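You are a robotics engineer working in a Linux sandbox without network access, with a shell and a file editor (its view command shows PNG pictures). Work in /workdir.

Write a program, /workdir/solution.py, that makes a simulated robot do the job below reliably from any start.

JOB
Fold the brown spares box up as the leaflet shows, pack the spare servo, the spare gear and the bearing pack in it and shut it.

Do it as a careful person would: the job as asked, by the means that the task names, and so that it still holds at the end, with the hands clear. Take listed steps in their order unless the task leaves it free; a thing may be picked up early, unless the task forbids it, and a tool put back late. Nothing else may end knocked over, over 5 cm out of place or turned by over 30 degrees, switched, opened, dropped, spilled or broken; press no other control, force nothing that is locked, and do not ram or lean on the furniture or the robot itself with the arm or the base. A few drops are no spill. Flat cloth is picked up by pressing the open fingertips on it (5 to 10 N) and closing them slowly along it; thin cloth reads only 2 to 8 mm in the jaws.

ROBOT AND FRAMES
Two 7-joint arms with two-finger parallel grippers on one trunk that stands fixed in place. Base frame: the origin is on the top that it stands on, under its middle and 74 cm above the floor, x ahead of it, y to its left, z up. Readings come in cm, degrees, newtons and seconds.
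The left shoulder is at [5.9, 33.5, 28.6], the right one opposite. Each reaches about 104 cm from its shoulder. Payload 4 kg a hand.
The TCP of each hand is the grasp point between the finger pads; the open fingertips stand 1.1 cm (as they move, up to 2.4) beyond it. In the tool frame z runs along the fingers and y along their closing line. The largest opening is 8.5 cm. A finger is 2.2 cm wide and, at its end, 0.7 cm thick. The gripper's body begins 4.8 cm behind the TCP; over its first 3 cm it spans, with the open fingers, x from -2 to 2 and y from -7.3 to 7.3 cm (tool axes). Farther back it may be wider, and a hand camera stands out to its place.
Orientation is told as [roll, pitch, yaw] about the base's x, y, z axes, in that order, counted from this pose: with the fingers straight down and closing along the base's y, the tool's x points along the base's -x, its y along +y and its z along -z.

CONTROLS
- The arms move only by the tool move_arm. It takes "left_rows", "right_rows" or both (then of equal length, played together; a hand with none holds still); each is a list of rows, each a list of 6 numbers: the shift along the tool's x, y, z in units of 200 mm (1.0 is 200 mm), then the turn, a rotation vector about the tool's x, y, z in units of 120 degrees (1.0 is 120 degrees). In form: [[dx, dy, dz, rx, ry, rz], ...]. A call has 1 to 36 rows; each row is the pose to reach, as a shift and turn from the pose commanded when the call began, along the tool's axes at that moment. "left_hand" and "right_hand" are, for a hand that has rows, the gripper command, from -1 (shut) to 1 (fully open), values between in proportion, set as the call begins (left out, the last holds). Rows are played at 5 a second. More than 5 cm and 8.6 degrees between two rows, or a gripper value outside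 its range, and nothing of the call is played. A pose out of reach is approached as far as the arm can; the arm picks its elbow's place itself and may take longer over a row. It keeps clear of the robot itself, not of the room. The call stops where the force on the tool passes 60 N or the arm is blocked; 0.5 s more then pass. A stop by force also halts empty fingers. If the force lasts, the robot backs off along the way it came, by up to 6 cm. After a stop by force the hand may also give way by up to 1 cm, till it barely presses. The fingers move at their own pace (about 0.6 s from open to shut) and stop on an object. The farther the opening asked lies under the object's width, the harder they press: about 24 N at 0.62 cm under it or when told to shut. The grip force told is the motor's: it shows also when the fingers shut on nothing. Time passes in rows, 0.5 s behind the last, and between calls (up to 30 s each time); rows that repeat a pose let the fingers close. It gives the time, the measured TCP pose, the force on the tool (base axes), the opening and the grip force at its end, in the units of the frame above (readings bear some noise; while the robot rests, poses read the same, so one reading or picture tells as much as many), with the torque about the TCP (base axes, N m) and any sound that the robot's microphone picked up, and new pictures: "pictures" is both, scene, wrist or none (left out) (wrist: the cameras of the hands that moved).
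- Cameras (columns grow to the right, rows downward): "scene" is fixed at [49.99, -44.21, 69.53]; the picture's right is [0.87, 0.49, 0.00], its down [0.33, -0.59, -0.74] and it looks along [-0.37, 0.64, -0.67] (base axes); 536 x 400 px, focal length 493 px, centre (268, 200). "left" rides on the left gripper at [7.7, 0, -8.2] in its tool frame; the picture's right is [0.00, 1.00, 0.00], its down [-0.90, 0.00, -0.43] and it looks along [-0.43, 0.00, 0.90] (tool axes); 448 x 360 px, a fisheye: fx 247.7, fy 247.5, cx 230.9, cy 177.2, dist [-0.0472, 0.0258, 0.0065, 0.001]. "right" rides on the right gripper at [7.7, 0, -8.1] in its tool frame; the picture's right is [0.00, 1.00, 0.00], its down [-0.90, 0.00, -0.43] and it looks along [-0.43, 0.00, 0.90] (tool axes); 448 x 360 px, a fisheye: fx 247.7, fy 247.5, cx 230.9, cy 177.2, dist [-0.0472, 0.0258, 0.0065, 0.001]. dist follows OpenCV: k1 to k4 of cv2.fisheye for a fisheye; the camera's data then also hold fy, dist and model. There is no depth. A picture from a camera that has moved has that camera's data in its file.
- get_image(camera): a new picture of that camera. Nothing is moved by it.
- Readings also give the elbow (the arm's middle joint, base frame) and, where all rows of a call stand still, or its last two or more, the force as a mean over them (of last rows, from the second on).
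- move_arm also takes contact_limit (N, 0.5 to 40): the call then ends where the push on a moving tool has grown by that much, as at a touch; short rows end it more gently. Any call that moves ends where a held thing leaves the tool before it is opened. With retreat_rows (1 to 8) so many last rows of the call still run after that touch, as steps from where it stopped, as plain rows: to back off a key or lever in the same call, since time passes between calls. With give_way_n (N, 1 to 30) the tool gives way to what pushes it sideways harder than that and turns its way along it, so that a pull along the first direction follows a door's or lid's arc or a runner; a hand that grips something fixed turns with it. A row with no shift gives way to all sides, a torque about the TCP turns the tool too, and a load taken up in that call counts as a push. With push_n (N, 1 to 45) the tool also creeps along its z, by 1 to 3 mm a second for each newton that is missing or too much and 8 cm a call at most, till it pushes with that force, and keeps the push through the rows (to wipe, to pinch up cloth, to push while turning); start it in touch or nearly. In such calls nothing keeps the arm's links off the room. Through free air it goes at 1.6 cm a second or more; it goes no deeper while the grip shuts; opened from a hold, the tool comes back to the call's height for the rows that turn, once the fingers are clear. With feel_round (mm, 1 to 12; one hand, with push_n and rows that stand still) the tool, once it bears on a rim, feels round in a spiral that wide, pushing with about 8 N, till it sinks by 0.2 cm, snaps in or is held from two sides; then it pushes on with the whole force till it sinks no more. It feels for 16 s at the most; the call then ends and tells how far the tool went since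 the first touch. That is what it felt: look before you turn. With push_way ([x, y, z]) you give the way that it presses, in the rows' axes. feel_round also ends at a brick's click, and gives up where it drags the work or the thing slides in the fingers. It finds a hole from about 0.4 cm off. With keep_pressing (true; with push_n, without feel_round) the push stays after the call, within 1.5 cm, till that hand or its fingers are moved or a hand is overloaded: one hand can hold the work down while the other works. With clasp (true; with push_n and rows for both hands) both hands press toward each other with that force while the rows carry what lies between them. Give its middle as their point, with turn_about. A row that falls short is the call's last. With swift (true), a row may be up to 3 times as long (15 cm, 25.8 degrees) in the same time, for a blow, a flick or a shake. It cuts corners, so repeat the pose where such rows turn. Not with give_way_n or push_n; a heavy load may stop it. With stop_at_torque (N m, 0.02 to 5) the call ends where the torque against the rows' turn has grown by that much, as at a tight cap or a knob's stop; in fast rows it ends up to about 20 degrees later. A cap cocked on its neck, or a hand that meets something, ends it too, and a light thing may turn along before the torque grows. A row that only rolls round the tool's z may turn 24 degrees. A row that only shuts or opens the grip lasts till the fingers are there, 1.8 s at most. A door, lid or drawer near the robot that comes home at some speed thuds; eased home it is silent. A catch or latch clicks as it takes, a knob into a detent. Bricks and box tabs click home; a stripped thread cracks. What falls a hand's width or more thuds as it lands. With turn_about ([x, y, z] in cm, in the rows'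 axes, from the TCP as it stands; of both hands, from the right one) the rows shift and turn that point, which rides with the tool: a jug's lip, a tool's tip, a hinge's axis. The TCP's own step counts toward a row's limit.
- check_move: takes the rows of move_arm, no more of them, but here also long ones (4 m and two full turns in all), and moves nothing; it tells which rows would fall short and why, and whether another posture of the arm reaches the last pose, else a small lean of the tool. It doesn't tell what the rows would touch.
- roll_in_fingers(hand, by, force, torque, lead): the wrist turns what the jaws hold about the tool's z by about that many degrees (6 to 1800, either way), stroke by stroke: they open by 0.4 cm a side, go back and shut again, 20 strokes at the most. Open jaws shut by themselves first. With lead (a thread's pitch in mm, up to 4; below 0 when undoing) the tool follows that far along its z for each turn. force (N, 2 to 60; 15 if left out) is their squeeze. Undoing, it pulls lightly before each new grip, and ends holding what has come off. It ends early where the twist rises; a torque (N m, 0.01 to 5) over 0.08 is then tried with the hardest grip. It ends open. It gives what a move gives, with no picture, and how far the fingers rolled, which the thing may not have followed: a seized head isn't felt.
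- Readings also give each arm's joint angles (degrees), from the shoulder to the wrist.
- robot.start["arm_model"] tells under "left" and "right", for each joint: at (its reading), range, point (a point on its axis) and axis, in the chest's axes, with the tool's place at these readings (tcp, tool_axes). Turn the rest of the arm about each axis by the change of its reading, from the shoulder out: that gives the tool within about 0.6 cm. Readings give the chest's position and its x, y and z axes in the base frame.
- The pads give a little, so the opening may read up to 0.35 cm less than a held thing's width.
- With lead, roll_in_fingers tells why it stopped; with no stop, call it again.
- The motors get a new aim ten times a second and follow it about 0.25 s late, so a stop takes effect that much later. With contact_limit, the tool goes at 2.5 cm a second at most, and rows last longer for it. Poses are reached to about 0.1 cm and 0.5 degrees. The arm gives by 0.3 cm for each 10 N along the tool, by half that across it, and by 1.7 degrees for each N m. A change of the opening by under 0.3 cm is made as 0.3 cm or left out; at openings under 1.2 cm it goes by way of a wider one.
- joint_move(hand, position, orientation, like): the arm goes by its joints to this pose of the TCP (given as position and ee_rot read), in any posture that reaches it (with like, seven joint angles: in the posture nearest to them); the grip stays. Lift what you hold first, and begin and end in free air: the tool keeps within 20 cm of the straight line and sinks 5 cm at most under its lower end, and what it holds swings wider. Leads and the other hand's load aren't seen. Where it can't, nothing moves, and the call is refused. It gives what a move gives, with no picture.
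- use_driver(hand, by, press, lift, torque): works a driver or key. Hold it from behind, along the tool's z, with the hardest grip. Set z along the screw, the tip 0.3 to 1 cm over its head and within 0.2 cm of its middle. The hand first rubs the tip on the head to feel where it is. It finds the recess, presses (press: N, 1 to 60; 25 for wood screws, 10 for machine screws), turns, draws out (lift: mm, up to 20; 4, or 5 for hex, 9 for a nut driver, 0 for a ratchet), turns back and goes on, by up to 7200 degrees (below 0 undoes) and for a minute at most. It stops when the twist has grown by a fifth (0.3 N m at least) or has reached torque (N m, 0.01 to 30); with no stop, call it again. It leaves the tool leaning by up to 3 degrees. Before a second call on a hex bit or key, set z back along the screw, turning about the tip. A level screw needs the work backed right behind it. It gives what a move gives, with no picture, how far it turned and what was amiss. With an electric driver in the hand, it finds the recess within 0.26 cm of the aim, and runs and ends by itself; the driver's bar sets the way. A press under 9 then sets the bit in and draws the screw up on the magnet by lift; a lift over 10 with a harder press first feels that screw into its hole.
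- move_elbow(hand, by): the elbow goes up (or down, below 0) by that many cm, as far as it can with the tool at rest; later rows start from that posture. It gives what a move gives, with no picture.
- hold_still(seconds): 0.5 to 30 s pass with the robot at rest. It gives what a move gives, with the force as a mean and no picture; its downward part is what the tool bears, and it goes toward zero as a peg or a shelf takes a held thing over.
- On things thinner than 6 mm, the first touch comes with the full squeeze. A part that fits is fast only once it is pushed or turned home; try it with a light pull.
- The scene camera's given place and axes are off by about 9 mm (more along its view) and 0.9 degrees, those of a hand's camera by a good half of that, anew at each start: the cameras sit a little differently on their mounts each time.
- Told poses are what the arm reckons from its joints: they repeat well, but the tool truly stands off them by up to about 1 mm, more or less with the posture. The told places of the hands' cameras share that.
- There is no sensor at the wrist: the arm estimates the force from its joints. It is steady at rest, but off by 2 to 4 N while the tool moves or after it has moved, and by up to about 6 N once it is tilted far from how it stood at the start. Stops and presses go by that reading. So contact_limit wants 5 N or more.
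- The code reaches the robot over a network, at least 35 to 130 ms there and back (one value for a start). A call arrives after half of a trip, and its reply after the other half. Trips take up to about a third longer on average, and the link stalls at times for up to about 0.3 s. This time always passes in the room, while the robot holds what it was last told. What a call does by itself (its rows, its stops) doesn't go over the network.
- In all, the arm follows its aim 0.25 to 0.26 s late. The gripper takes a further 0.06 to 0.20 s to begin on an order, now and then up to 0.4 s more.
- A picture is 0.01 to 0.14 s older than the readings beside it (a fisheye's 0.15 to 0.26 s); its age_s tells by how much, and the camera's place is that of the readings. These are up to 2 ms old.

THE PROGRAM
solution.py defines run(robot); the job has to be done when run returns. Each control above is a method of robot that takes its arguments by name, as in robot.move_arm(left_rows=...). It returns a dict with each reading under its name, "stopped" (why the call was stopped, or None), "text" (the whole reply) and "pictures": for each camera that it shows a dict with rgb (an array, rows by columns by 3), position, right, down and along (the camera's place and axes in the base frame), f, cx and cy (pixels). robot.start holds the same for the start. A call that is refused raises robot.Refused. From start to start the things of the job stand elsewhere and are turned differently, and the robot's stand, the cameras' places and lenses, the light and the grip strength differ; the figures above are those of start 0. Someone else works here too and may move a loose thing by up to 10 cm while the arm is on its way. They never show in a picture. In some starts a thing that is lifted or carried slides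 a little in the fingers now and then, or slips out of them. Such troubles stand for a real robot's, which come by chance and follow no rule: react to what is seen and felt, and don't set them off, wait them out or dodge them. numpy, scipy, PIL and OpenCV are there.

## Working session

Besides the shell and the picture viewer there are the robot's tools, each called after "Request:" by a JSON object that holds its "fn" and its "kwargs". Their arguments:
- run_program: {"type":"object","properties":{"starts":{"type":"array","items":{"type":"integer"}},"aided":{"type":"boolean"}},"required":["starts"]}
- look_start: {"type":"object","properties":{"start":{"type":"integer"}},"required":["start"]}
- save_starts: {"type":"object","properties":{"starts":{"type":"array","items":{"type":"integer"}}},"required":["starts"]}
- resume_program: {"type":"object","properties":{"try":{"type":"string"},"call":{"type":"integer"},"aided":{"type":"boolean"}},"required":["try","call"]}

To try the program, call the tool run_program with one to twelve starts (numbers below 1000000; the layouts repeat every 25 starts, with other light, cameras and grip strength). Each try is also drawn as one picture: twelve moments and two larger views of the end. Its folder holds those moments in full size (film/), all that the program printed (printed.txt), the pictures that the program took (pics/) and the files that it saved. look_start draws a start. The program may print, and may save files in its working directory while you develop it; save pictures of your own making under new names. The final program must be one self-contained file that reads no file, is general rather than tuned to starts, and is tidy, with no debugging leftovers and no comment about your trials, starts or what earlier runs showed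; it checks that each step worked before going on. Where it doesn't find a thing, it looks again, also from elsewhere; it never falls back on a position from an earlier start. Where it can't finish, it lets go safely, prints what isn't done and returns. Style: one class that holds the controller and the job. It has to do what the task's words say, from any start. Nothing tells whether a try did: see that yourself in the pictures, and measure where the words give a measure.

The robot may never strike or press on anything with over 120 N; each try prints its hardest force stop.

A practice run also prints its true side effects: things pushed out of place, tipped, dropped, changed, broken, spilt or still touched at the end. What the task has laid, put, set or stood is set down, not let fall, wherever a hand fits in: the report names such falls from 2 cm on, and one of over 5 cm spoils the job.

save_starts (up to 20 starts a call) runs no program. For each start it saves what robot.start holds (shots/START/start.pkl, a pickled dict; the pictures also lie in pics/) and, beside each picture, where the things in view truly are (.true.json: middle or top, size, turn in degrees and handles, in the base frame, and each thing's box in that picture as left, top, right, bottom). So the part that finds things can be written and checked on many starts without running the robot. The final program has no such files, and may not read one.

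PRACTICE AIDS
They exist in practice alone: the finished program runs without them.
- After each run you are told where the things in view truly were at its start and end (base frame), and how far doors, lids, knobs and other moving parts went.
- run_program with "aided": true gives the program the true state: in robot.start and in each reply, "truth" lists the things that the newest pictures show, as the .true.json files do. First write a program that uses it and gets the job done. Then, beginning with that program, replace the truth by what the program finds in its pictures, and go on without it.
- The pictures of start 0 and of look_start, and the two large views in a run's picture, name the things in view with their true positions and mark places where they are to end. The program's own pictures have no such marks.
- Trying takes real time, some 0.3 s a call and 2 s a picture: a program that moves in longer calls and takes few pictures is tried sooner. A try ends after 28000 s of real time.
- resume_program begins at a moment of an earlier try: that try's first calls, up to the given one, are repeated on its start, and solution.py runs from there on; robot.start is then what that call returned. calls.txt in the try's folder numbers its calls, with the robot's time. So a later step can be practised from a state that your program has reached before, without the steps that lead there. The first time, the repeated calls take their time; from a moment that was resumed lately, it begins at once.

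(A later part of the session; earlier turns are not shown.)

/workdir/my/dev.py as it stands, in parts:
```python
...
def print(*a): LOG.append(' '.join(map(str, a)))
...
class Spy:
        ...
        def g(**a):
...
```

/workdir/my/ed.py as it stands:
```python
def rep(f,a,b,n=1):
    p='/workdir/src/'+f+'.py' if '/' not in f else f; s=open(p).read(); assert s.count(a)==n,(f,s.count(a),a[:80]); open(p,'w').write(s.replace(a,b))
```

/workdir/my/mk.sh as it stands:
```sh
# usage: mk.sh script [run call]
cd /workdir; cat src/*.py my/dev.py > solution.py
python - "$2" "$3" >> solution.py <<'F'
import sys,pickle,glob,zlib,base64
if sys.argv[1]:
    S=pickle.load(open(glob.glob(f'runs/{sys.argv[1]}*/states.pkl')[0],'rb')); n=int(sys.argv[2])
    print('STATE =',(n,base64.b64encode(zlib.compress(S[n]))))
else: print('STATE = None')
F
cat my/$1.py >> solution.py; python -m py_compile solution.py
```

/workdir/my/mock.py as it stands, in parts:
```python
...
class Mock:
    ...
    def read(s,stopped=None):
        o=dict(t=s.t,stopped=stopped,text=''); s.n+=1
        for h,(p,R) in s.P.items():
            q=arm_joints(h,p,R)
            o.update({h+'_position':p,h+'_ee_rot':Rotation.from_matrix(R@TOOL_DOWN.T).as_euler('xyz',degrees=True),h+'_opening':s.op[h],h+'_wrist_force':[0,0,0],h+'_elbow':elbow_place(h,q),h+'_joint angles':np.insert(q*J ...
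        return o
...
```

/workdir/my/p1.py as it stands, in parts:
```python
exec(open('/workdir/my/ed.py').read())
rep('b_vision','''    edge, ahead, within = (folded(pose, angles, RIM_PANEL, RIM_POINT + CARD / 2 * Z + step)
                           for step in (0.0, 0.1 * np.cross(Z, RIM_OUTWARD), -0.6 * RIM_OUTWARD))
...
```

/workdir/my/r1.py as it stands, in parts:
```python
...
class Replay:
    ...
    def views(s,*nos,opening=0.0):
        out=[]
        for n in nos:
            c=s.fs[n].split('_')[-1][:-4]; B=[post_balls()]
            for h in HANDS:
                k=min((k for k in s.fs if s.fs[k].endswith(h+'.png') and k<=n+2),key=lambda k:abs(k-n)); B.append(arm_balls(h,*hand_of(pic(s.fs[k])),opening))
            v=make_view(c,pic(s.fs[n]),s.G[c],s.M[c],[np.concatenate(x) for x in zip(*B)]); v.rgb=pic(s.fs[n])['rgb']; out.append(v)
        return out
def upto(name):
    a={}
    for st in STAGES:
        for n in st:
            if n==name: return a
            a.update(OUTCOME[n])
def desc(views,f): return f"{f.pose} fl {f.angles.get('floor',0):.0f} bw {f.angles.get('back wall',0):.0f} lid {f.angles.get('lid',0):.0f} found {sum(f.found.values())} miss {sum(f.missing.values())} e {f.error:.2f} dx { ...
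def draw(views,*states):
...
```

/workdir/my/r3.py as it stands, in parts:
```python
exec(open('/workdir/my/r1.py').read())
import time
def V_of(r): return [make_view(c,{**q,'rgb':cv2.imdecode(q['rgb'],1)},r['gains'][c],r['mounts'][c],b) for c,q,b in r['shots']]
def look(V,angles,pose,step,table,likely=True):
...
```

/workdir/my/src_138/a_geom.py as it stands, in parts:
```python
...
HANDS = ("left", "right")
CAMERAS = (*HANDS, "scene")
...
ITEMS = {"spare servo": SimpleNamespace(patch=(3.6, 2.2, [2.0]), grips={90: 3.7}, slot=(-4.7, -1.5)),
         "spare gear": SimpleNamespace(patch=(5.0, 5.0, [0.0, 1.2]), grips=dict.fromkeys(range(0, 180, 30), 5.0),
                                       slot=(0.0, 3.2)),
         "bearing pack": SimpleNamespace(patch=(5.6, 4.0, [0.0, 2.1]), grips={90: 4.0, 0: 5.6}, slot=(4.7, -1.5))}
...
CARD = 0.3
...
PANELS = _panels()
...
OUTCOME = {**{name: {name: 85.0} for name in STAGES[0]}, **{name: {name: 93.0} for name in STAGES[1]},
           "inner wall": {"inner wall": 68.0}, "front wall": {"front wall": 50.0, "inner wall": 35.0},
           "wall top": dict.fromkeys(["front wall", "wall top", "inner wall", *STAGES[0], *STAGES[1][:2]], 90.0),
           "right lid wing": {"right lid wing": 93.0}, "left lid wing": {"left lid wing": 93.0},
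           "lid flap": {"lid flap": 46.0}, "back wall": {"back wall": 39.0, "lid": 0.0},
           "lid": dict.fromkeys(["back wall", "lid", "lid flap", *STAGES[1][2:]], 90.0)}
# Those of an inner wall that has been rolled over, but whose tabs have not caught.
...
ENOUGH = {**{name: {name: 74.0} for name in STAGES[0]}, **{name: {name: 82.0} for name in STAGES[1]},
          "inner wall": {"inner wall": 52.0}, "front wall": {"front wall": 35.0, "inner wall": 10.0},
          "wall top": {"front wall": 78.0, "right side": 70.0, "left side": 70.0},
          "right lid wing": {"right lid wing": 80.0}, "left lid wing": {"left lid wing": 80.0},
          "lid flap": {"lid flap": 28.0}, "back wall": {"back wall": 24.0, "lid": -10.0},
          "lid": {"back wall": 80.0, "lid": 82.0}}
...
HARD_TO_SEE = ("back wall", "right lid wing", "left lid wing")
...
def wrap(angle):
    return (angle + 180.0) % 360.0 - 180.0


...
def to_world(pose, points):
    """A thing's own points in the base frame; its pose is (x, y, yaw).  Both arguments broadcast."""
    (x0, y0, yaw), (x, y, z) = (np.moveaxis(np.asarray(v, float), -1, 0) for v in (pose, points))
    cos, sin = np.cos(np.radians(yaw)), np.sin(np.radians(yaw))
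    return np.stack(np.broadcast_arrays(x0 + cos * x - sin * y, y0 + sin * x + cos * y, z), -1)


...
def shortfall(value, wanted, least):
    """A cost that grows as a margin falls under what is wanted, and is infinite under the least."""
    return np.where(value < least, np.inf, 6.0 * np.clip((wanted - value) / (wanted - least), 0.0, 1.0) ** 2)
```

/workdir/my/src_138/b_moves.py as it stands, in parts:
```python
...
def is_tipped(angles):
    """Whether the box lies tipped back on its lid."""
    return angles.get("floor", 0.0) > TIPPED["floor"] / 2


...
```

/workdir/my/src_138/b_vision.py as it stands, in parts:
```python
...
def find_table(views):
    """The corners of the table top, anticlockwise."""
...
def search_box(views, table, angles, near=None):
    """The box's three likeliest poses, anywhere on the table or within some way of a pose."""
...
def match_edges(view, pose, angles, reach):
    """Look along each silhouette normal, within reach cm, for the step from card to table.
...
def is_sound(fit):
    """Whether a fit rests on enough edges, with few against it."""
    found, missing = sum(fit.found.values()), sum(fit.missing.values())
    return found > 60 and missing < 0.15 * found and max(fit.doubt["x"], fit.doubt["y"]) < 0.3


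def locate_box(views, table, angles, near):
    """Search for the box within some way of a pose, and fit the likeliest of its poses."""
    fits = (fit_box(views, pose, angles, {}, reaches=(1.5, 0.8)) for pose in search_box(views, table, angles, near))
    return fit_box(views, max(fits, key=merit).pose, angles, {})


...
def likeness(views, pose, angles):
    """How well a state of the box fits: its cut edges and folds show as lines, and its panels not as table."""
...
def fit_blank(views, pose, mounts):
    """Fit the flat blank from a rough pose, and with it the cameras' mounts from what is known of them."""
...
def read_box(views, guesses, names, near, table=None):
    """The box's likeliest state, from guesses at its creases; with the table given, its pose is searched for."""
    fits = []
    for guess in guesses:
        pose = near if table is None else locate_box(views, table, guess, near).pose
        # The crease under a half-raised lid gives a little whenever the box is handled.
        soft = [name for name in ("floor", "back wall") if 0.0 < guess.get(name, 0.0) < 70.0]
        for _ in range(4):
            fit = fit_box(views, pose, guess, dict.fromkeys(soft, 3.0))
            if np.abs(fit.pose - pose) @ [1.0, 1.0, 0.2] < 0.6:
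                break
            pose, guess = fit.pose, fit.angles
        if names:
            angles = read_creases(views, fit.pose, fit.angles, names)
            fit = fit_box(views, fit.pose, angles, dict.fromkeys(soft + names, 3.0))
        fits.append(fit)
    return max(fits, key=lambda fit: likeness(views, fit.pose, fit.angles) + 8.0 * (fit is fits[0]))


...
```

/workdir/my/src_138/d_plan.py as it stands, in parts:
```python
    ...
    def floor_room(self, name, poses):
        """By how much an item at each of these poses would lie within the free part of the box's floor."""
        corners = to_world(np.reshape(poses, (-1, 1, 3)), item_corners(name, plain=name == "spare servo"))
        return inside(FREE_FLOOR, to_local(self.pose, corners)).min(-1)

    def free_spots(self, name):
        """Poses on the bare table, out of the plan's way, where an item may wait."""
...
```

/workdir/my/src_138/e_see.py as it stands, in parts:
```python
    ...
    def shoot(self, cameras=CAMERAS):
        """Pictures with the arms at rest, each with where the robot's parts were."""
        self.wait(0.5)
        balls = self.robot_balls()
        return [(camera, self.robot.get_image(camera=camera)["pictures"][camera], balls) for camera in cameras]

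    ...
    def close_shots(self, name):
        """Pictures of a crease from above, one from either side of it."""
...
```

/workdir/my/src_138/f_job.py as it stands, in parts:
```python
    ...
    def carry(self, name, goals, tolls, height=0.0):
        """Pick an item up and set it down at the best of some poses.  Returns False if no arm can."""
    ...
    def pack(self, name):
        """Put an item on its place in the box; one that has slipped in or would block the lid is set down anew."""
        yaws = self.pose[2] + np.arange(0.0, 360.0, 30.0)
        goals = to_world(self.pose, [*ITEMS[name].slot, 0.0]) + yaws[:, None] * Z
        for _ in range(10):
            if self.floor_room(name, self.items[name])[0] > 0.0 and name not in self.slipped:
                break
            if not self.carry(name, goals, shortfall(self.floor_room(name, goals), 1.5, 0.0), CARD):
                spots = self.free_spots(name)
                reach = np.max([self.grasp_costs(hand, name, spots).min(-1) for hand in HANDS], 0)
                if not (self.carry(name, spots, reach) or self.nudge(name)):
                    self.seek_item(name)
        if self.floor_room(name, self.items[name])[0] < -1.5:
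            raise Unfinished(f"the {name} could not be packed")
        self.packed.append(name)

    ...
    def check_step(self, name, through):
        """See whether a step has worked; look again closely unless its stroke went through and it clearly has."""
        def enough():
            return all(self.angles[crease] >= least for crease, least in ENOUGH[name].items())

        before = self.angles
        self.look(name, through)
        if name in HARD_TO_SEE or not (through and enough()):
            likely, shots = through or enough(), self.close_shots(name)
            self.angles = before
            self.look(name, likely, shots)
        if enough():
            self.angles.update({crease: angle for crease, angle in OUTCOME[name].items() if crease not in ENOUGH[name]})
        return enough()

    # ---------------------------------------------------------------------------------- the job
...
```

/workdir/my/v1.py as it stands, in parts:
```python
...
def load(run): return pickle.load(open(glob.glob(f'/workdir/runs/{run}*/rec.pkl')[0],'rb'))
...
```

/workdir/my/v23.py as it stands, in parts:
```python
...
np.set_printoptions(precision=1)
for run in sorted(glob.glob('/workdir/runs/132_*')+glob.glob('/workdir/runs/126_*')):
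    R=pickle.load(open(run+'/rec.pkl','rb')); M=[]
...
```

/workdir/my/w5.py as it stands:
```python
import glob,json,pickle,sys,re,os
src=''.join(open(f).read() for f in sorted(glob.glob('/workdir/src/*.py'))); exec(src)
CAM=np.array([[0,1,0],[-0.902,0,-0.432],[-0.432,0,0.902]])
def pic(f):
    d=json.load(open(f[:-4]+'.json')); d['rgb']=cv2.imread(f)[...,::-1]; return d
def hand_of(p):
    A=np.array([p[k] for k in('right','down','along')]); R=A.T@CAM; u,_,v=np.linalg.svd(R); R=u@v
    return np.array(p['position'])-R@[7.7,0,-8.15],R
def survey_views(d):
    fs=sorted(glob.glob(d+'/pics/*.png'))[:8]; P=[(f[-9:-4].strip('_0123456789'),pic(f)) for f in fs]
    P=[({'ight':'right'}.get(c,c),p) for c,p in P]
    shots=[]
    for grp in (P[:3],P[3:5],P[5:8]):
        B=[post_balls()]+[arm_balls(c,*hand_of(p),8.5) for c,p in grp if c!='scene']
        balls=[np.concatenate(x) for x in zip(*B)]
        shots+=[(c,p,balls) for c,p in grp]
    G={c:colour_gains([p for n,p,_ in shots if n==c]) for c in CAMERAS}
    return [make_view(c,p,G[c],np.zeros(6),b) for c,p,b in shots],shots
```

```bash
cd /workdir && for f in runs/1[0-4]*/log.txt; do awk -v f=${f:5:13} '/^== /{s=$3" "$4} /NOTE box moved|NOTE hover/{print f, "["s"]", $0}' $f; done | cut -c1-150 | head -50
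cat > my/r4.py <<'E'
exec(open('/workdir/my/r3.py').read().split("if __name__")[0])
for d in sorted(glob.glob('runs/132_*')+glob.glob('runs/140_*'))[int(sys.argv[1])::2]:
    R=pickle.load(open(d+'/rec.pkl','rb'))
    for a,b in zip(R,R[1:]):
        if not b['close'] or b['step']!='back wall': continue
        V1,V2=V_of(a),V_of(b); p,T=b['truth']; st=b['step']; o=f"{d[5:]} truth {[round(T.get(k,-1)) for k in ('back wall','lid','lid flap')]}"
        for V,flap in ((V2,b['prior'][1]['lid flap']),(V2,52),(V2,60),(V1[:2]+V2,52)):
            f=look(V,{**b['prior'][1],'lid flap':flap},b['prior'][0],st,b['table'])
            o+=f" | {flap:.0f}: {[round(f.angles[k]) for k in ENOUGH[st]]} {sum(f.found.values())}/{sum(f.missing.values())} L {f.like:.0f}{' S' if f.searched else ''}{'' if is_sound(f) else ' UNSOUND'}"
        print(o,flush=True)
E
export OMP_NUM_THREADS=1; python my/r4.py 0 > my/o1.txt & python my/r4.py 1 > my/o2.txt; wait; cat my/o1.txt my/o2.txt
```

```text
105_start202/ []   NOTE box moved 49 [ 12.8   3.5 176.6] [ 12.5   2.2 173.3]
105_start202/ []   NOTE box moved 68 [  9.2 -10.3 173. ] [  8.6 -12.2 171.3]
105_start202/ []   NOTE box moved 103 [ 19.7 -21.1 171. ] [ 21.1 -22.2 170. ]
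115_start404/ []   NOTE box moved 52 [ 25.1 -17.1 -14.9] [ 25.2 -15.6 -12.3]
115_start415/ [pack spare]   NOTE hover 643 spare servo [ 17.3 -41.7  28.1] [ 17.1 -41.6   6.6]
115_start415/ [pack bearing]   NOTE hover 697 bearing pack [-14.6  47.5  -1.1] [-14.1  46.  -59.5]
115_start419/ []   NOTE box moved 90 [25.1 14.4 -3.6] [26.7 14.7 -4.5]
116_start5230 []   NOTE box moved 55 [ 14.    3.5 176.2] [ 13.6   1.8 174.3]
116_start5230 []   NOTE box moved 76 [ 11.6 -11.1 174.5] [ 11.3 -13.5 171.9]
116_start5230 []   NOTE box moved 112 [ 22.6 -23.6 170.4] [ 24.  -24.2 171.1]
120_start5245 [pack spare]   NOTE hover 10 spare servo [ 60.3  21.3 -66. ] [ 61.2  19.8 -42.7]
120_start5245 [pack spare]   NOTE hover 17 spare servo [ 61.2  19.8 -42.7] [ 60.   20.9 -36.3]
120_start5245 [pack spare]   NOTE hover 34 spare servo [ 60.   20.9 -36.3] [ 60.3  21.4 -62. ]
120_start5245 [pack spare]   NOTE hover 45 spare servo [ 60.3  21.4 -62. ] [ 60.2  21.3 -37.9]
120_start5245 [pack spare]   NOTE hover 49 spare servo [ 60.2  21.3 -37.9] [ 61.2  20.  -42.5]
120_start5245 [pack spare]   NOTE hover 56 spare servo [ 61.2  20.  -42.5] [ 60.   20.8 -35.9]
126_start6002 []   NOTE box moved 56 [ 12.8   3.4 176.3] [ 12.3   1.2 174.5]
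126_start6002 []   NOTE box moved 78 [  8.8 -11.3 174.5] [  8.1 -13.5 173.2]
126_start6002 []   NOTE box moved 115 [ 19.3 -21.7 173. ] [ 20.8 -23.  171.2]
126_start6002 []   NOTE box moved 135 [ 31.2 -26.1 172. ] [ 32.3 -26.7 173.8]
126_start6002 [right lid]   NOTE box moved 636 [  28.8  -23.7 -139.6] [ 26.  -15.5 -65.7]
126_start6007 [pack bearing]   NOTE hover 879 bearing pack [ 19.9  57.5 -45.9] [ 18.6  56.8 -57.6]
129_start6002 [right lid]   NOTE box moved 76 [  28.8  -23.7 -139.6] [ 28.5 -13.9 -77.1]
132_start6005 []   NOTE box moved 72 [ 24.    3.9 165.9] [ 23.5   5.3 167.6]
132_start6008 [left lid]   NOTE box moved 610 [ 34.1 -25.5   2.1] [ 33.3 -26.   -2.2]
132_start6017 [pack spare]   NOTE hover 784 spare servo [ 28.  -56.2  50.6] [ 32.1 -59.1  51.7]
136_start7002 []   NOTE box moved 97 [  9.5 -10.  174.4] [  8.8 -12.9 173.2]
136_start7002 []   NOTE box moved 160 [ 32.5 -27.4 174.2] [ 33.5 -28.2 177. ]
136_start7004 [left side]   NOTE box moved 102 [ 26.9 -18.2 164.9] [ 25.6 -18.2 168.6]
136_start7004 [left side]   NOTE box moved 155 [ 25.8 -18.2 168.6] [ 26.8 -18.1 164.1]
132_start6004 truth [37, 3, 50] | 46: [31, 11] 292/0 L 664 | 52: [34, 6] 295/0 L 669 | 60: [34, 6] 294/0 L 667 | 52: [34, 6] 396/0 L 976
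132_start6008 truth [35, 8, 49] | 44: [30, 15] 297/0 L 554 | 52: [34, 8] 314/0 L 614 | 60: [34, 8] 310/0 L 609 | 52: [34, 8] 398/0 L 893
132_start6010 truth [41, 0, 51] | 50: [38, 4] 323/0 L 819 | 52: [39, 2] 323/0 L 820 | 60: [41, -7] 306/5 L 718 | 52: [39, 3] 442/1 L 1152
132_start6013 truth [37, 6, 49] | 45: [35, 9] 252/0 L 622 | 52: [38, 4] 249/0 L 622 | 60: [37, 4] 227/0 L 590 | 52: [37, 4] 337/2 L 890
132_start6017 truth [39, 2, 50] | 44: [36, 6] 343/11 L 516 | 52: [36, 5] 345/8 L 518 | 60: [36, 5] 342/10 L 517 | 52: [36, 6] 444/8 L 770
132_start6021 truth [38, 3, 50] | 50: [35, 7] 359/2 L 566 | 52: [35, 6] 360/2 L 566 | 60: [36, 5] 356/2 L 558 | 52: [36, 6] 387/3 L 775
140_start9020 truth [39, 2, 53] | 41: [27, 18] 328/0 L 416 | 52: [29, 12] 329/0 L 428 | 60: [28, 9] 317/0 L 395 | 52: [34, 6] 409/7 L 691
132_start6005 truth [39, 0, 54] | 43: [31, 10] 326/0 L 593 | 52: [36, 3] 318/0 L 636 | 60: [34, 5] 313/3 L 622 | 52: [37, 2] 429/2 L 878
132_start6009 truth [37, 4, 52] | 46: [33, 9] 377/0 L 749 | 52: [36, 5] 369/0 L 738 | 60: [37, 4] 365/0 L 713 | 52: [35, 5] 472/1 L 1031
132_start6012 truth [38, 3, 50] | 43: [35, 11] 151/0 L 388 | 52: [38, 4] 151/0 L 376 | 60: [38, -2] 143/0 L 351 | 52: [37, 5] 248/2 L 634
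132_start6015 truth [38, 3, 51] | 47: [34, 8] 407/7 L 573 | 52: [35, 6] 404/5 L 576 | 60: [36, 4] 402/8 L 576 | 52: [35, 6] 515/5 L 838
132_start6019 truth [37, 4, 50] | 47: [30, 15] 312/0 L 532 | 52: [34, 9] 317/0 L 581 | 60: [38, 2] 316/0 L 550 | 52: [34, 8] 394/0 L 834
132_start6022 truth [37, 4, 50] | 45: [31, 12] 347/0 L 554 | 52: [33, 6] 339/0 L 534 | 60: [32, 5] 329/0 L 482 | 52: [35, 6] 505/6 L 887
```

```bash
cd /workdir && cat > my/r5.py <<'E'
exec(open('/workdir/my/r1.py').read())
import collections
D=collections.defaultdict(list)
for d in sorted(glob.glob('runs/132_*')+glob.glob('runs/126_*')+glob.glob('runs/136_*')+glob.glob('runs/140_*')):
    R=pickle.load(open(d+'/rec.pkl','rb'))
    for a,b in zip(R,R[1:]):
        if not a['step'] or b['step']: continue
        for c in ENOUGH[a['step']]:
            if c in a['truth'][1] and all(a['truth'][1].get(k,999)>=v for k,v in ENOUGH[a['step']].items()):
                D[(a['step'].replace('right ','').replace('left ',''),c.replace('right ','').replace('left ',''))].append((a['truth'][1][c],b['prior'][1][c],OUTCOME[a['step']][c]))
for k,v in D.items():
    v=np.array(v); print(k,len(v),'true',np.percentile(v[:,0],[0,50,100]),'meas err',np.percentile(v[:,1]-v[:,0],[0,10,50,90,100]),'nominal',v[0,2])
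E
python my/r5.py; grep -n "OUTCOME\|HARD_TO_SEE\|self.angles\[" src/*.py | cut -c1-170
```

```text
('side', 'side') 52 true [79.9 82.8 85.6] meas err [-7.  -2.   0.5  1.9 14. ] nominal 85.0
('front ear', 'front ear') 52 true [89.7 94.6 97.6] meas err [-9.4 -2.6  0.2  1.8  4.2] nominal 93.0
('back ear', 'back ear') 52 true [88.9 92.9 95.8] meas err [-2.5 -2.   0.7  3.1  5.8] nominal 93.0
('inner wall', 'inner wall') 26 true [63.9 67.2 69. ] meas err [-1.4  0.1  1.6  4.3  7.8] nominal 68.0
('front wall', 'front wall') 26 true [48.  49.7 50.4] meas err [-4.5 -1.9 -0.2  0.8  2.2] nominal 50.0
('front wall', 'inner wall') 26 true [30.6 34.5 36.9] meas err [-1.3 -0.5  1.8  4.5  6.1] nominal 35.0
('wall top', 'front wall') 26 true [89.4 89.4 89.4] meas err [-5.5 -3.3  0.1  3.3  4.9] nominal 90.0
('wall top', 'side') 52 true [89.2 89.3 89.5] meas err [-4.9 -2.5  0.3  2.   6. ] nominal 90.0
('lid flap', 'lid flap') 26 true [42.3 46.4 52.9] meas err [-15.3  -1.6   0.2   2.7   4.3] nominal 46.0
('back wall', 'back wall') 25 true [34.9 37.8 40.8] meas err [-10.6  -6.7  -2.8   1.7  12.5] nominal 39.0
('back wall', 'lid') 26 true [-0.2  3.   7.7] meas err [-3.6 -2.2  3.7  8.6 14.6] nominal 0.0
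('lid wing', 'lid wing') 32 true [92.9 94.8 97.7] meas err [-2.7 -0.8  3.2 19.3 23.9] nominal 93.0
('lid', 'back wall') 2 true [86.7 86.7 86.7] meas err [-15.1 -14.8 -14.  -13.2 -13. ] nominal 90.0
('lid', 'lid') 2 true [85.2 85.3 85.4] meas err [12.7 12.8 13.4 14.1 14.2] nominal 90.0
src/a_geom.py:103:OUTCOME = {**{name: {name: 85.0} for name in STAGES[0]}, **{name: {name: 93.0} for name in STAGES[1]},
src/a_geom.py:121:HARD_TO_SEE = ("back wall", "right lid wing", "left lid wing")
src/b_moves.py:233:            angles.update(OUTCOME[other] if other != name else {})
src/d_plan.py:102:                        worth, state = worth + FAIR_COST - cost, {**state, **OUTCOME[name]}
src/d_plan.py:140:                angles = {**angles, **OUTCOME[name]}
src/d_plan.py:147:                angles, legs = {**angles, **OUTCOME[name]}, []
src/e_see.py:152:        guesses = [{**self.angles, **OUTCOME[step]}, self.angles][::1 if likely else -1] if step else [self.angles]
src/e_see.py:153:        slopes = [0.0, self.angles["floor"]] if is_tipped(self.angles) else [0.0]
src/f_job.py:331:        self.angles["inner wall"] = max(self.angles["inner wall"], 55.0)
src/f_job.py:444:            return all(self.angles[crease] >= least for crease, least in ENOUGH[name].items())
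src/f_job.py:448:        if name in HARD_TO_SEE or not (through and enough()):
src/f_job.py:453:            self.angles.update({crease: angle for crease, angle in OUTCOME[name].items() if crease not in ENOUGH[name]})
```

```bash
cd /workdir && python - <<'E'
exec(open('/workdir/my/ed.py').read())
rep('a_geom','''"back wall": {"back wall": 39.0, "lid": 0.0},
''','''"back wall": {"back wall": 39.0, "lid": 0.0, "lid flap": 52.0},
''')
rep('f_job','''        before = self.angles
        self.look(name, through)
        if name in HARD_TO_SEE or not (through and enough()):
            likely, shots = through or enough(), self.close_shots(name)
            self.angles = before
            self.look(name, likely, shots)
        if enough():
            self.angles.update({crease: angle for crease, angle in OUTCOME[name].items() if crease not in ENOUGH[name]})
        return enough()
''','''        before, shots = self.angles, self.shoot()
        self.look(name, through, shots)
        if name in HARD_TO_SEE or not (through and enough()):
            likely, shots = through or enough(), shots[:len(HANDS)] + self.close_shots(name)
            self.angles = before
            self.look(name, likely, shots)
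        # The card springs back more evenly than the cameras read it; only the front wall steers the next stroke.
        if enough() and name != "front wall":
            self.angles.update(OUTCOME[name])
        return enough()
''')
rep('f_job','''        yaws = self.pose[2] + np.arange(0.0, 360.0, 30.0)
        goals = to_world(self.pose, [*ITEMS[name].slot, 0.0]) + yaws[:, None] * Z
        for _ in range(10):
            if self.floor_room(name, self.items[name])[0] > 0.0 and name not in self.slipped:
                break
            if not self.carry(name, goals, shortfall(self.floor_room(name, goals), 1.5, 0.0), CARD):
                spots = self.free_spots(name)
''','''        for _ in range(10):
            if self.floor_room(name, self.items[name])[0] > 0.0 and name not in self.slipped:
                break
            yaws = self.pose[2] + np.arange(0.0, 360.0, 30.0)
            goals = to_world(self.pose, [*ITEMS[name].slot, 0.0]) + yaws[:, None] * Z
            if self.carry(name, goals, shortfall(self.floor_room(name, goals), 1.5, 0.0), CARD):
                self.look()
            else:
                spots = self.free_spots(name)
''')
E
cat > my/r6.py <<'E'
exec(open('/workdir/my/r3.py').read().split("if __name__")[0])
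for d in sorted(glob.glob('runs/138_*')+glob.glob('runs/139_*'))[int(sys.argv[1])::2]:
    R=Replay(d); ks=sorted(R.fs); cam=lambda k:R.fs[k].split('_')[-1][:-4]
    tr=[k for k in ks if cam(k)=='left' and k+2 in R.fs and k+1 in R.fs and cam(k+2)=='scene']
    A=upto('lid'); V=R.views(tr[-2],tr[-2]+1,tr[-2]+2); f=read_box(V,[A],[],locate_box(V,R.table,A,None).pose); o=f"{d[5:]} {f.pose}"
    for k in tr[-5:-2]:
        V=R.views(k,k+1,k+2,opening=6.5); g=look(V,A,f.pose,None,R.table)
        o+=f" | {k} e {np.abs(wrap(g.pose-f.pose))@[1,1,.2]:.1f} bw {g.angles['back wall']:.0f} {sum(g.found.values())}/{sum(g.missing.values())}{' S' if g.searched else ''}{'' if is_sound(g) else ' UNSOUND'}"
    print(o,flush=True)
E
export OMP_NUM_THREADS=1; python my/r6.py 0 > my/o1.txt & python my/r6.py 1 > my/o2.txt; wait; cat my/o1.txt my/o2.txt
```

```text
138_start8000 [  21.8   19.5 -170.7] | 851 e 0.2 bw 37 179/2 | 874 e 0.4 bw 38 199/1 | 899 e 0.5 bw 38 211/2
138_start8002 [  25.4  -26.  -139.2] | 829 e 0.8 bw 32 124/2 | 853 e 0.8 bw 38 144/10 | 874 e 0.6 bw 39 152/2
138_start8004 [  24.7  -11.3 -106.8] | 802 e 0.3 bw 41 213/31 S | 824 e 0.3 bw 40 206/32 S UNSOUND | 847 e 0.2 bw 35 126/16
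138_start8010 [  28.3   25.5 -178.3] | 909 e 0.2 bw 37 52/0 S UNSOUND | 932 e 0.1 bw 37 109/4 | 960 e 0.2 bw 36 98/0
138_start8016 [42.   4.4 58.8] | 782 e 13.6 bw 39 39/88 S UNSOUND | 804 e 6.7 bw 39 34/110 S UNSOUND | 828 e 0.2 bw 38 53/45 S UNSOUND
138_start8018 [ 50. -43.  32.] | 814 e 24.6 bw 39 0/0 S UNSOUND | 840 e 24.6 bw 39 0/0 S UNSOUND | 867 e 24.6 bw 39 0/0 S UNSOUND
139_start9005 [  32.2   33.3 -178.6] | 819 e 0.5 bw 36 155/0 | 845 e 0.4 bw 36 112/4 | 871 e 0.8 bw 35 211/1
139_start9008 [ 32.5 -20.3 -89.7] | 739 e 5.6 bw 39 92/7 | 759 e 5.4 bw 39 95/20 S UNSOUND | 781 e 4.6 bw 31 65/10 S UNSOUND
139_start9012 [ 32.7 -30.7  -4.7] | 753 e 0.4 bw 38 197/1 | 774 e 0.2 bw 36 196/1 | 797 e 0.3 bw 37 206/1
139_start9014 [ 26.6  26.7 -42.7] | 760 e 0.1 bw 37 211/4 | 781 e 0.2 bw 37 199/6 | 803 e 0.1 bw 37 173/1
139_start9019 [ 27.2 -31.6  -4. ] | 805 e 0.4 bw 33 93/24 S UNSOUND | 825 e 0.8 bw 39 55/0 S UNSOUND | 846 e 0.2 bw 39 135/3
139_start9022 [ 32.  -32.7  -3.3] | 750 e 0.6 bw 35 209/1 | 771 e 0.5 bw 36 221/1 | 794 e 0.7 bw 35 217/0
138_start8001 [ 25.5  24.8 -42.2] | 819 e 0.3 bw 40 166/4 | 842 e 0.4 bw 34 108/1 | 865 e 0.4 bw 40 114/2
138_start8003 [-22.  36. -32.] | 873 e 17.2 bw 39 0/1 S UNSOUND | 896 e 22.4 bw 39 0/3 S UNSOUND | 921 e 18.6 bw 39 0/0 S UNSOUND
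138_start8006 [ 23.9  24.3 -42.4] | 876 e 0.1 bw 37 242/0 | 898 e 0.5 bw 32 180/50 S UNSOUND | 920 e 0.2 bw 35 183/43 S UNSOUND
138_start8011 [ 26.7  27.7 -21.4] | 878 e 0.5 bw 38 198/2 | 899 e 0.4 bw 37 221/9 | 926 e 0.4 bw 35 180/0
138_start8017 [  27.7   17.8 -171.6] | 824 e 0.2 bw 37 331/0 | 848 e 0.1 bw 37 257/0 | 870 e 0.3 bw 38 280/3
138_start8021 [ -23.4   22.1 -181. ] | 891 e 5.3 bw 39 44/46 S UNSOUND | 939 e 0.2 bw 39 68/0 S UNSOUND | 966 e 0.1 bw 39 67/0 S UNSOUND
139_start9007 [  22.9   38.7 -171.7] | 899 e 0.2 bw 35 237/3 | 923 e 0.2 bw 39 194/0 | 947 e 0.3 bw 34 184/4
139_start9009 [ 32.4 -17.1  -5.4] | 707 e 0.1 bw 38 321/5 | 730 e 0.2 bw 38 322/7 | 752 e 0.1 bw 38 230/1
139_start9013 [24.3 37.1 -2.4] | 828 e 0.5 bw 34 191/0 | 848 e 0.5 bw 38 192/7 | 869 e 0.6 bw 39 161/0
139_start9015 [ 23.3 -36.7  -8.6] | 859 e 0.4 bw 37 146/2 | 882 e 0.3 bw 37 168/2 | 912 e 0.1 bw 37 144/1
139_start9020 [ 32.   33.2 173.1] | 909 e 12.0 bw 21 134/0 S | 915 e 12.4 bw 21 163/0 | 926 e 0.9 bw 18 156/0
139_start9023 [42.8  0.8 97.3] | 906 e 13.1 bw 39 6/6 S UNSOUND | 933 e 8.8 bw 39 0/0 S UNSOUND | 956 e 8.8 bw 39 0/0 S UNSOUND
```

```bash
cd /workdir && cat > my/r7.py <<'E'
exec(open('/workdir/my/r3.py').read().split("if __name__")[0])
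rows=[]
for d,k,P in (('runs/138_start8006',898,[23.9,24.3,-42.4]),('runs/138_start8004',824,[24.7,-11.3,-106.8]),('runs/139_start9019',805,[27.2,-31.6,-4])):
    R=Replay(d); V=R.views(k,k+1,k+2,opening=6.5); A=upto('lid'); f=read_box(V,[A],[],np.array(P,float))
    print(d,desc(V,f),[(v.camera,len(m[0][0]),{list(PANELS)[p]:int((m[1]==p).sum()) for p in set(m[1])}) for v in V for m in [match_edges(v,f.pose,f.angles,0.3)]],R.M)
    rows.append(draw(V,(f.pose,f.angles)))
cv2.imwrite('my/m.png',np.vstack(rows))
E
python my/r7.py
```

```text
runs/138_start8006 [ 23.8  24.  -42.4] fl 0 bw 32 lid 0 found 180 miss 50 e 0.69 dx 0.07 0.08 like 212 sound False [('left', 41, {'lid': 19, 'lid flap': 29}), ('right', 60, {'left lid wing': 3}), ('scene', 78, {})] {'left': array([ 0. , -0.4,  0.5,  0.3,  0.2, -0.1]), 'right': array([-0.1, -0.3,  0.1, -0.1,  0.4,  0.3]), 'scene': array([-0.2, -0.3,  1.4,  0.5, -0.4,  0. ])}
runs/138_start8004 [  24.6  -11.4 -106.3] fl 0 bw 39 lid 0 found 199 miss 33 e 0.45 dx 0.07 0.07 like -297 sound False [('left', 51, {'floor': 4, 'front wall': 1, 'back wall': 2, 'lid': 3, 'left side': 2, 'left lid wing': 3}), ('right', 39, {'front wall': 6, 'wall top': 5, 'right lid wing': 4}), ('scene', 110, {'right lid wing': 3, 'lid': 1})] {'left': array([0.5, 0.1, 0.2, 0.5, 0.1, 0.1]), 'right': array([ 0. ,  0.2, -0.2,  0.4, -0.5, -0.1]), 'scene': array([-0.1, -0.3, -0.1, -0.9,  0.3, -0.2])}
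runs/139_start9019 [ 27.1 -31.8  -3.4] fl 0 bw 33 lid 0 found 93 miss 24 e 0.91 dx 0.04 0.09 like 173 sound False [('left', 0, {'lid': 6, 'lid flap': 5, 'left lid wing': 9}), ('right', 52, {}), ('scene', 41, {})] {'left': array([ 0.3, -0.1, -0.2, -0.4, -0.1,  0.2]), 'right': array([-0.1,  0. ,  0.1,  0. , -0.4, -0.1]), 'scene': array([-0.9,  0.1,  0.1,  0.1,  0.4, -0.1])}
```

View /workdir/my/m.png

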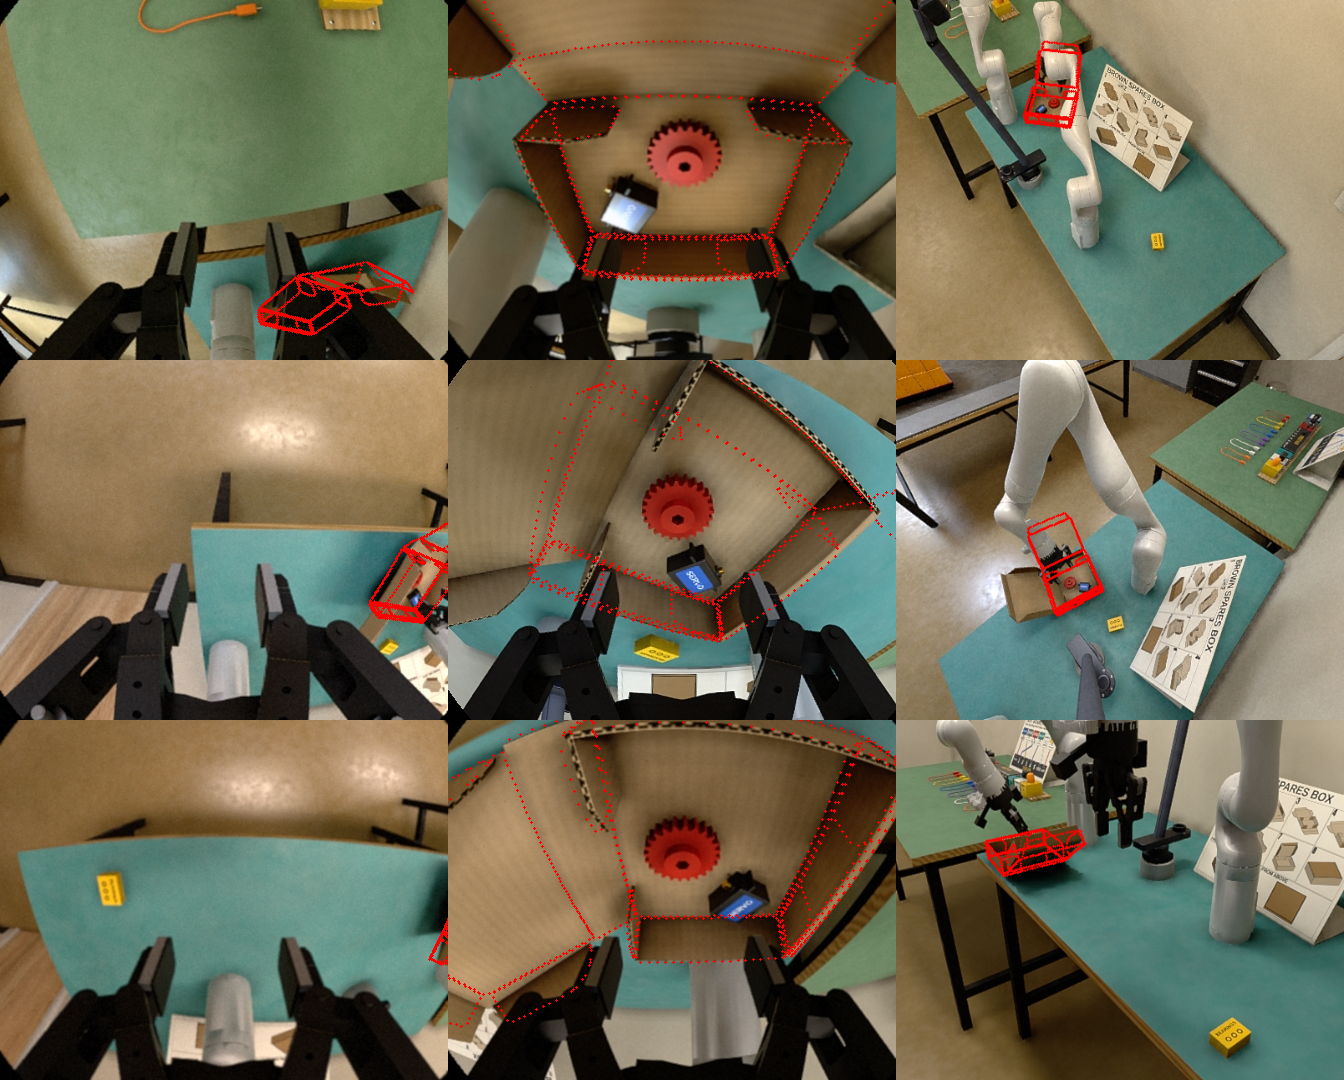

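```bash
cd /workdir && cat > my/r8.py <<'E'
exec(open('/workdir/my/r3.py').read().split("if __name__")[0])
out=[]
for d in sorted(glob.glob('runs/132_*')+glob.glob('runs/126_*')+glob.glob('runs/140_*'))[int(sys.argv[1])::2]:
    for r in pickle.load(open(d+'/rec.pkl','rb')):
        p,T=r['truth']; st=r['step']
        if r['close']: continue
        A={**r['prior'][1],**(OUTCOME[st] if st else {})}
        if 'back wall' in A and A.get('lid flap',0)<80: A['lid flap']=52.0
        for w in ('left lid wing','right lid wing'):
            if A.get(w,0)>80: A[w]=93.0
        V=V_of(r); f=read_box(V,[{**A,'floor':s} for s in ([0.0,A['floor']] if is_tipped(A) else [0.0])],[],r['prior'][0])
        out.append((d[5:],r['n'],st,np.abs(wrap(f.pose-p))@[1,1,.2] if p is not None else -1,sum(f.found.values()),sum(f.missing.values()),likeness(V,f.pose,f.angles),is_sound(f),len(A)))
pickle.dump(out,open(f'my/it{sys.argv[1]}.pkl','wb'))
E
export OMP_NUM_THREADS=1; time (python my/r8.py 0 & python my/r8.py 1; wait); python - <<'E'
import pickle,numpy as np
O=sum((pickle.load(open(f'/workdir/my/it{i}.pkl','rb')) for i in (0,1)),[])
S=[o for o in O if o[7]]; print(len(O),len(S),np.percentile([o[6] for o in S],[0,1,2,5,10,50]).round())
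for o in sorted(S,key=lambda o:o[6])[:22]: print(o[0],o[1],o[2],round(o[3],1),o[4],o[5],round(o[6]),o[8])
E
```

```text
944 920 [-33. 107. 130. 156. 198. 355.]
126_start6006 202 None 0.4 65 0 -33 1
132_start6019 480 None 0.3 206 27 31 9
132_start6022 47 None 0.2 239 3 36 0
132_start6022 57 None 0.1 231 2 54 0
132_start6010 345 None 0.8 204 23 67 5
126_start6000 342 None 0.3 146 5 72 5
140_start9020 194 None 0.2 126 0 92 2
132_start6012 621 None 0.2 126 0 97 9
126_start6002 78 None 0.2 153 0 103 0
126_start6023 167 None 0.2 79 1 107 1
126_start6006 371 None 0.2 103 1 108 5
132_start6012 645 lid flap 0.1 110 0 113 10
126_start6023 56 None 0.2 153 1 113 0
126_start6023 46 None 0.3 176 0 118 0
126_start6002 115 None 0.3 180 0 119 0
126_start6002 125 None 0.6 136 0 123 0
140_start9020 100 None 0.2 141 1 126 1
140_start9020 90 None 0.3 154 2 128 0
126_start6001 193 None 0.1 258 2 129 1
126_start6003 237 None 0.1 218 10 131 2
132_start6012 92 None 0.3 109 2 132 0
126_start6003 375 None 0.2 161 3 132 5
real	3m5.858s
user	5m27.215s
sys	0m0.338s
```

```bash
cd /workdir && python - <<'E'
exec(open('/workdir/my/ed.py').read())
rep('b_vision','''    """Whether a fit rests on enough edges, with few against it."""
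    found, missing = sum(fit.found.values()), sum(fit.missing.values())
    return found > 60 and missing < 0.15 * found and max(fit.doubt["x"], fit.doubt["y"]) < 0.3
''','''    """Whether a fit rests on enough edges, with few against it, and looks like the pictures."""
    found, missing = sum(fit.found.values()), sum(fit.missing.values())
    sharp = max(fit.doubt["x"], fit.doubt["y"]) < 0.3
    return sharp and found > 60 and missing < 0.15 * found and fit.likeness > -0.4 * found
''')
rep('b_vision','''        fits.append(fit)
    return max(fits, key=lambda fit: likeness(views, fit.pose, fit.angles) + 8.0 * (fit is fits[0]))
''','''        fit.likeness = likeness(views, fit.pose, fit.angles)
        fits.append(fit)
    return max(fits, key=lambda fit: fit.likeness + 8.0 * (fit is fits[0]))
''')
E
grep -n "is_sound\|locate_box" src/*.py
cat > my/r9.py <<'E'
exec(open('/workdir/my/r1.py').read())
o=[]
for d in sorted(sum((glob.glob(f'runs/{n}_*') for n in (110,119,135,138,139)),[]))[int(sys.argv[1])::2]:
    try:
        views,shots=survey_views(d); table=find_table(views); M={c:np.zeros(6) for c in CAMERAS}
        f=max((fit_blank(views,p,M) for p in search_box(views,table,{})),key=lambda f:f.likeness)
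        o.append((round(f.likeness/sum(f.found.values()),2),d[5:],sum(f.found.values()),sum(f.missing.values()),bool(is_sound(f))))
    except Exception as e: print(d,repr(e))
print(len(o),sorted(o)[:7],[x for x in o if not x[-1]])
E
export OMP_NUM_THREADS=1; python my/r9.py 0 & python my/r9.py 1; wait
```

```text
src/b_vision.py:342:def is_sound(fit):
src/b_vision.py:349:def locate_box(views, table, angles, near):
src/b_vision.py:415:        pose = near if table is None else locate_box(views, table, guess, near).pose
src/e_see.py:91:        if is_sound(fit):
src/e_see.py:96:        return is_sound(fit)
src/e_see.py:160:                if is_sound(fit):
30 [(np.float64(0.4), '110_start310', np.int64(767), np.int64(0), True), (np.float64(0.4), '119_start5218', np.int64(886), np.int64(0), True), (np.float64(0.41), '110_start320', np.int64(673), np.int64(0), True), (np.float64(0.49), '119_start5274', np.int64(1092), np.int64(0), True), (np.float64(0.49), '138_start8010', np.int64(703), np.int64(0), True), (np.float64(0.49), '139_start9005', np.int64(956), np.int64(0), True), (np.float64(0.49), '139_start9008', np.int64(1164), np.int64(0), True)] []
30 [(np.float64(0.34), '135_start7008', np.int64(1118), np.int64(0), True), (np.float64(0.39), '119_start5191', np.int64(1017), np.int64(0), True), (np.float64(0.4), '138_start8006', np.int64(643), np.int64(0), True), (np.float64(0.43), '119_start5081', np.int64(613), np.int64(2), True), (np.float64(0.44), '135_start7022', np.int64(1037), np.int64(0), True), (np.float64(0.51), '110_start322', np.int64(1099), np.int64(0), True), (np.float64(0.52), '119_start5245', np.int64(803), np.int64(0), True)] []
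```

```bash
cd /workdir && export OMP_NUM_THREADS=1; python my/mock.py 23 14 > my/mock_a.txt 2>&1 & python my/mock.py 5 9 > my/mock_b.txt 2>&1; wait; tail -n 4 my/mock_a.txt my/mock_b.txt | cut -c1-220; cd /workdir; rm -rf my/src_141; cp -r src my/src_141; sh my/mk.sh jv; cat src/*.py | awk 'length>120' | wc -l
```

```text
==> my/mock_a.txt <==
23 ok t=1197 calls=555 cpu=26 parks=17 tows=9 cal=7  | ls:10 | rs:8 rbe:7 lbe:5 | lfe:3 | rfe:4 iw:5 | fw:4 | wt:12 lf:3 bw:4 llw:7 rlw:7 | l:7 pack[ 25. -17.]->l[42. 38.] servo[17. 43.]->l[ 28. -21.] gear[15. 54.]->l[ 2
14 ok t=1089 calls=526 cpu=11 parks=15 tows=5 cal=7  | rs:7 ls:4 lfe:4 lbe:6 rfe:4 | rbe:10 iw:5 fw:6 wt:6 lf:3 bw:5 llw:7 | rlw:5 | l:6 servo[48. 51.]->l[58. 62.] gear[25. 58.]->l[46. 74.] servo[58. 62.]->l[25. 31.] gea

==> my/mock_b.txt <==
5 ok t=1165 calls=532 cpu=38 parks=17 tows=5 cal=7  | ls:2 rs:4 lbe:5 lfe:2 | rfe:3 rbe:6 iw:1 fw:2 wt:1 | lf:4 bw:2 rlw:3 | llw:5 l:7 servo[33. 15.]->l[54. 38.] gear[11. 25.]->r[ 26. -46.] servo[54. 38.]->l[42. 24.] gea
9 ok t=1042 calls=478 cpu=37 parks=14 tows=3 cal=7  | rs:2 ls:2 rfe:0 rbe:4 lfe:6 lbe:8 iw:5 fw:3 wt:3 | lf:3 bw:3 rlw:1 llw:4 l:7 servo[ 26. -52.]->r[ 23. -21.] gear[ 22. -61.]->r[ 29. -19.] pack[ 9. 15.]->r[ 32. -25.]
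0
```

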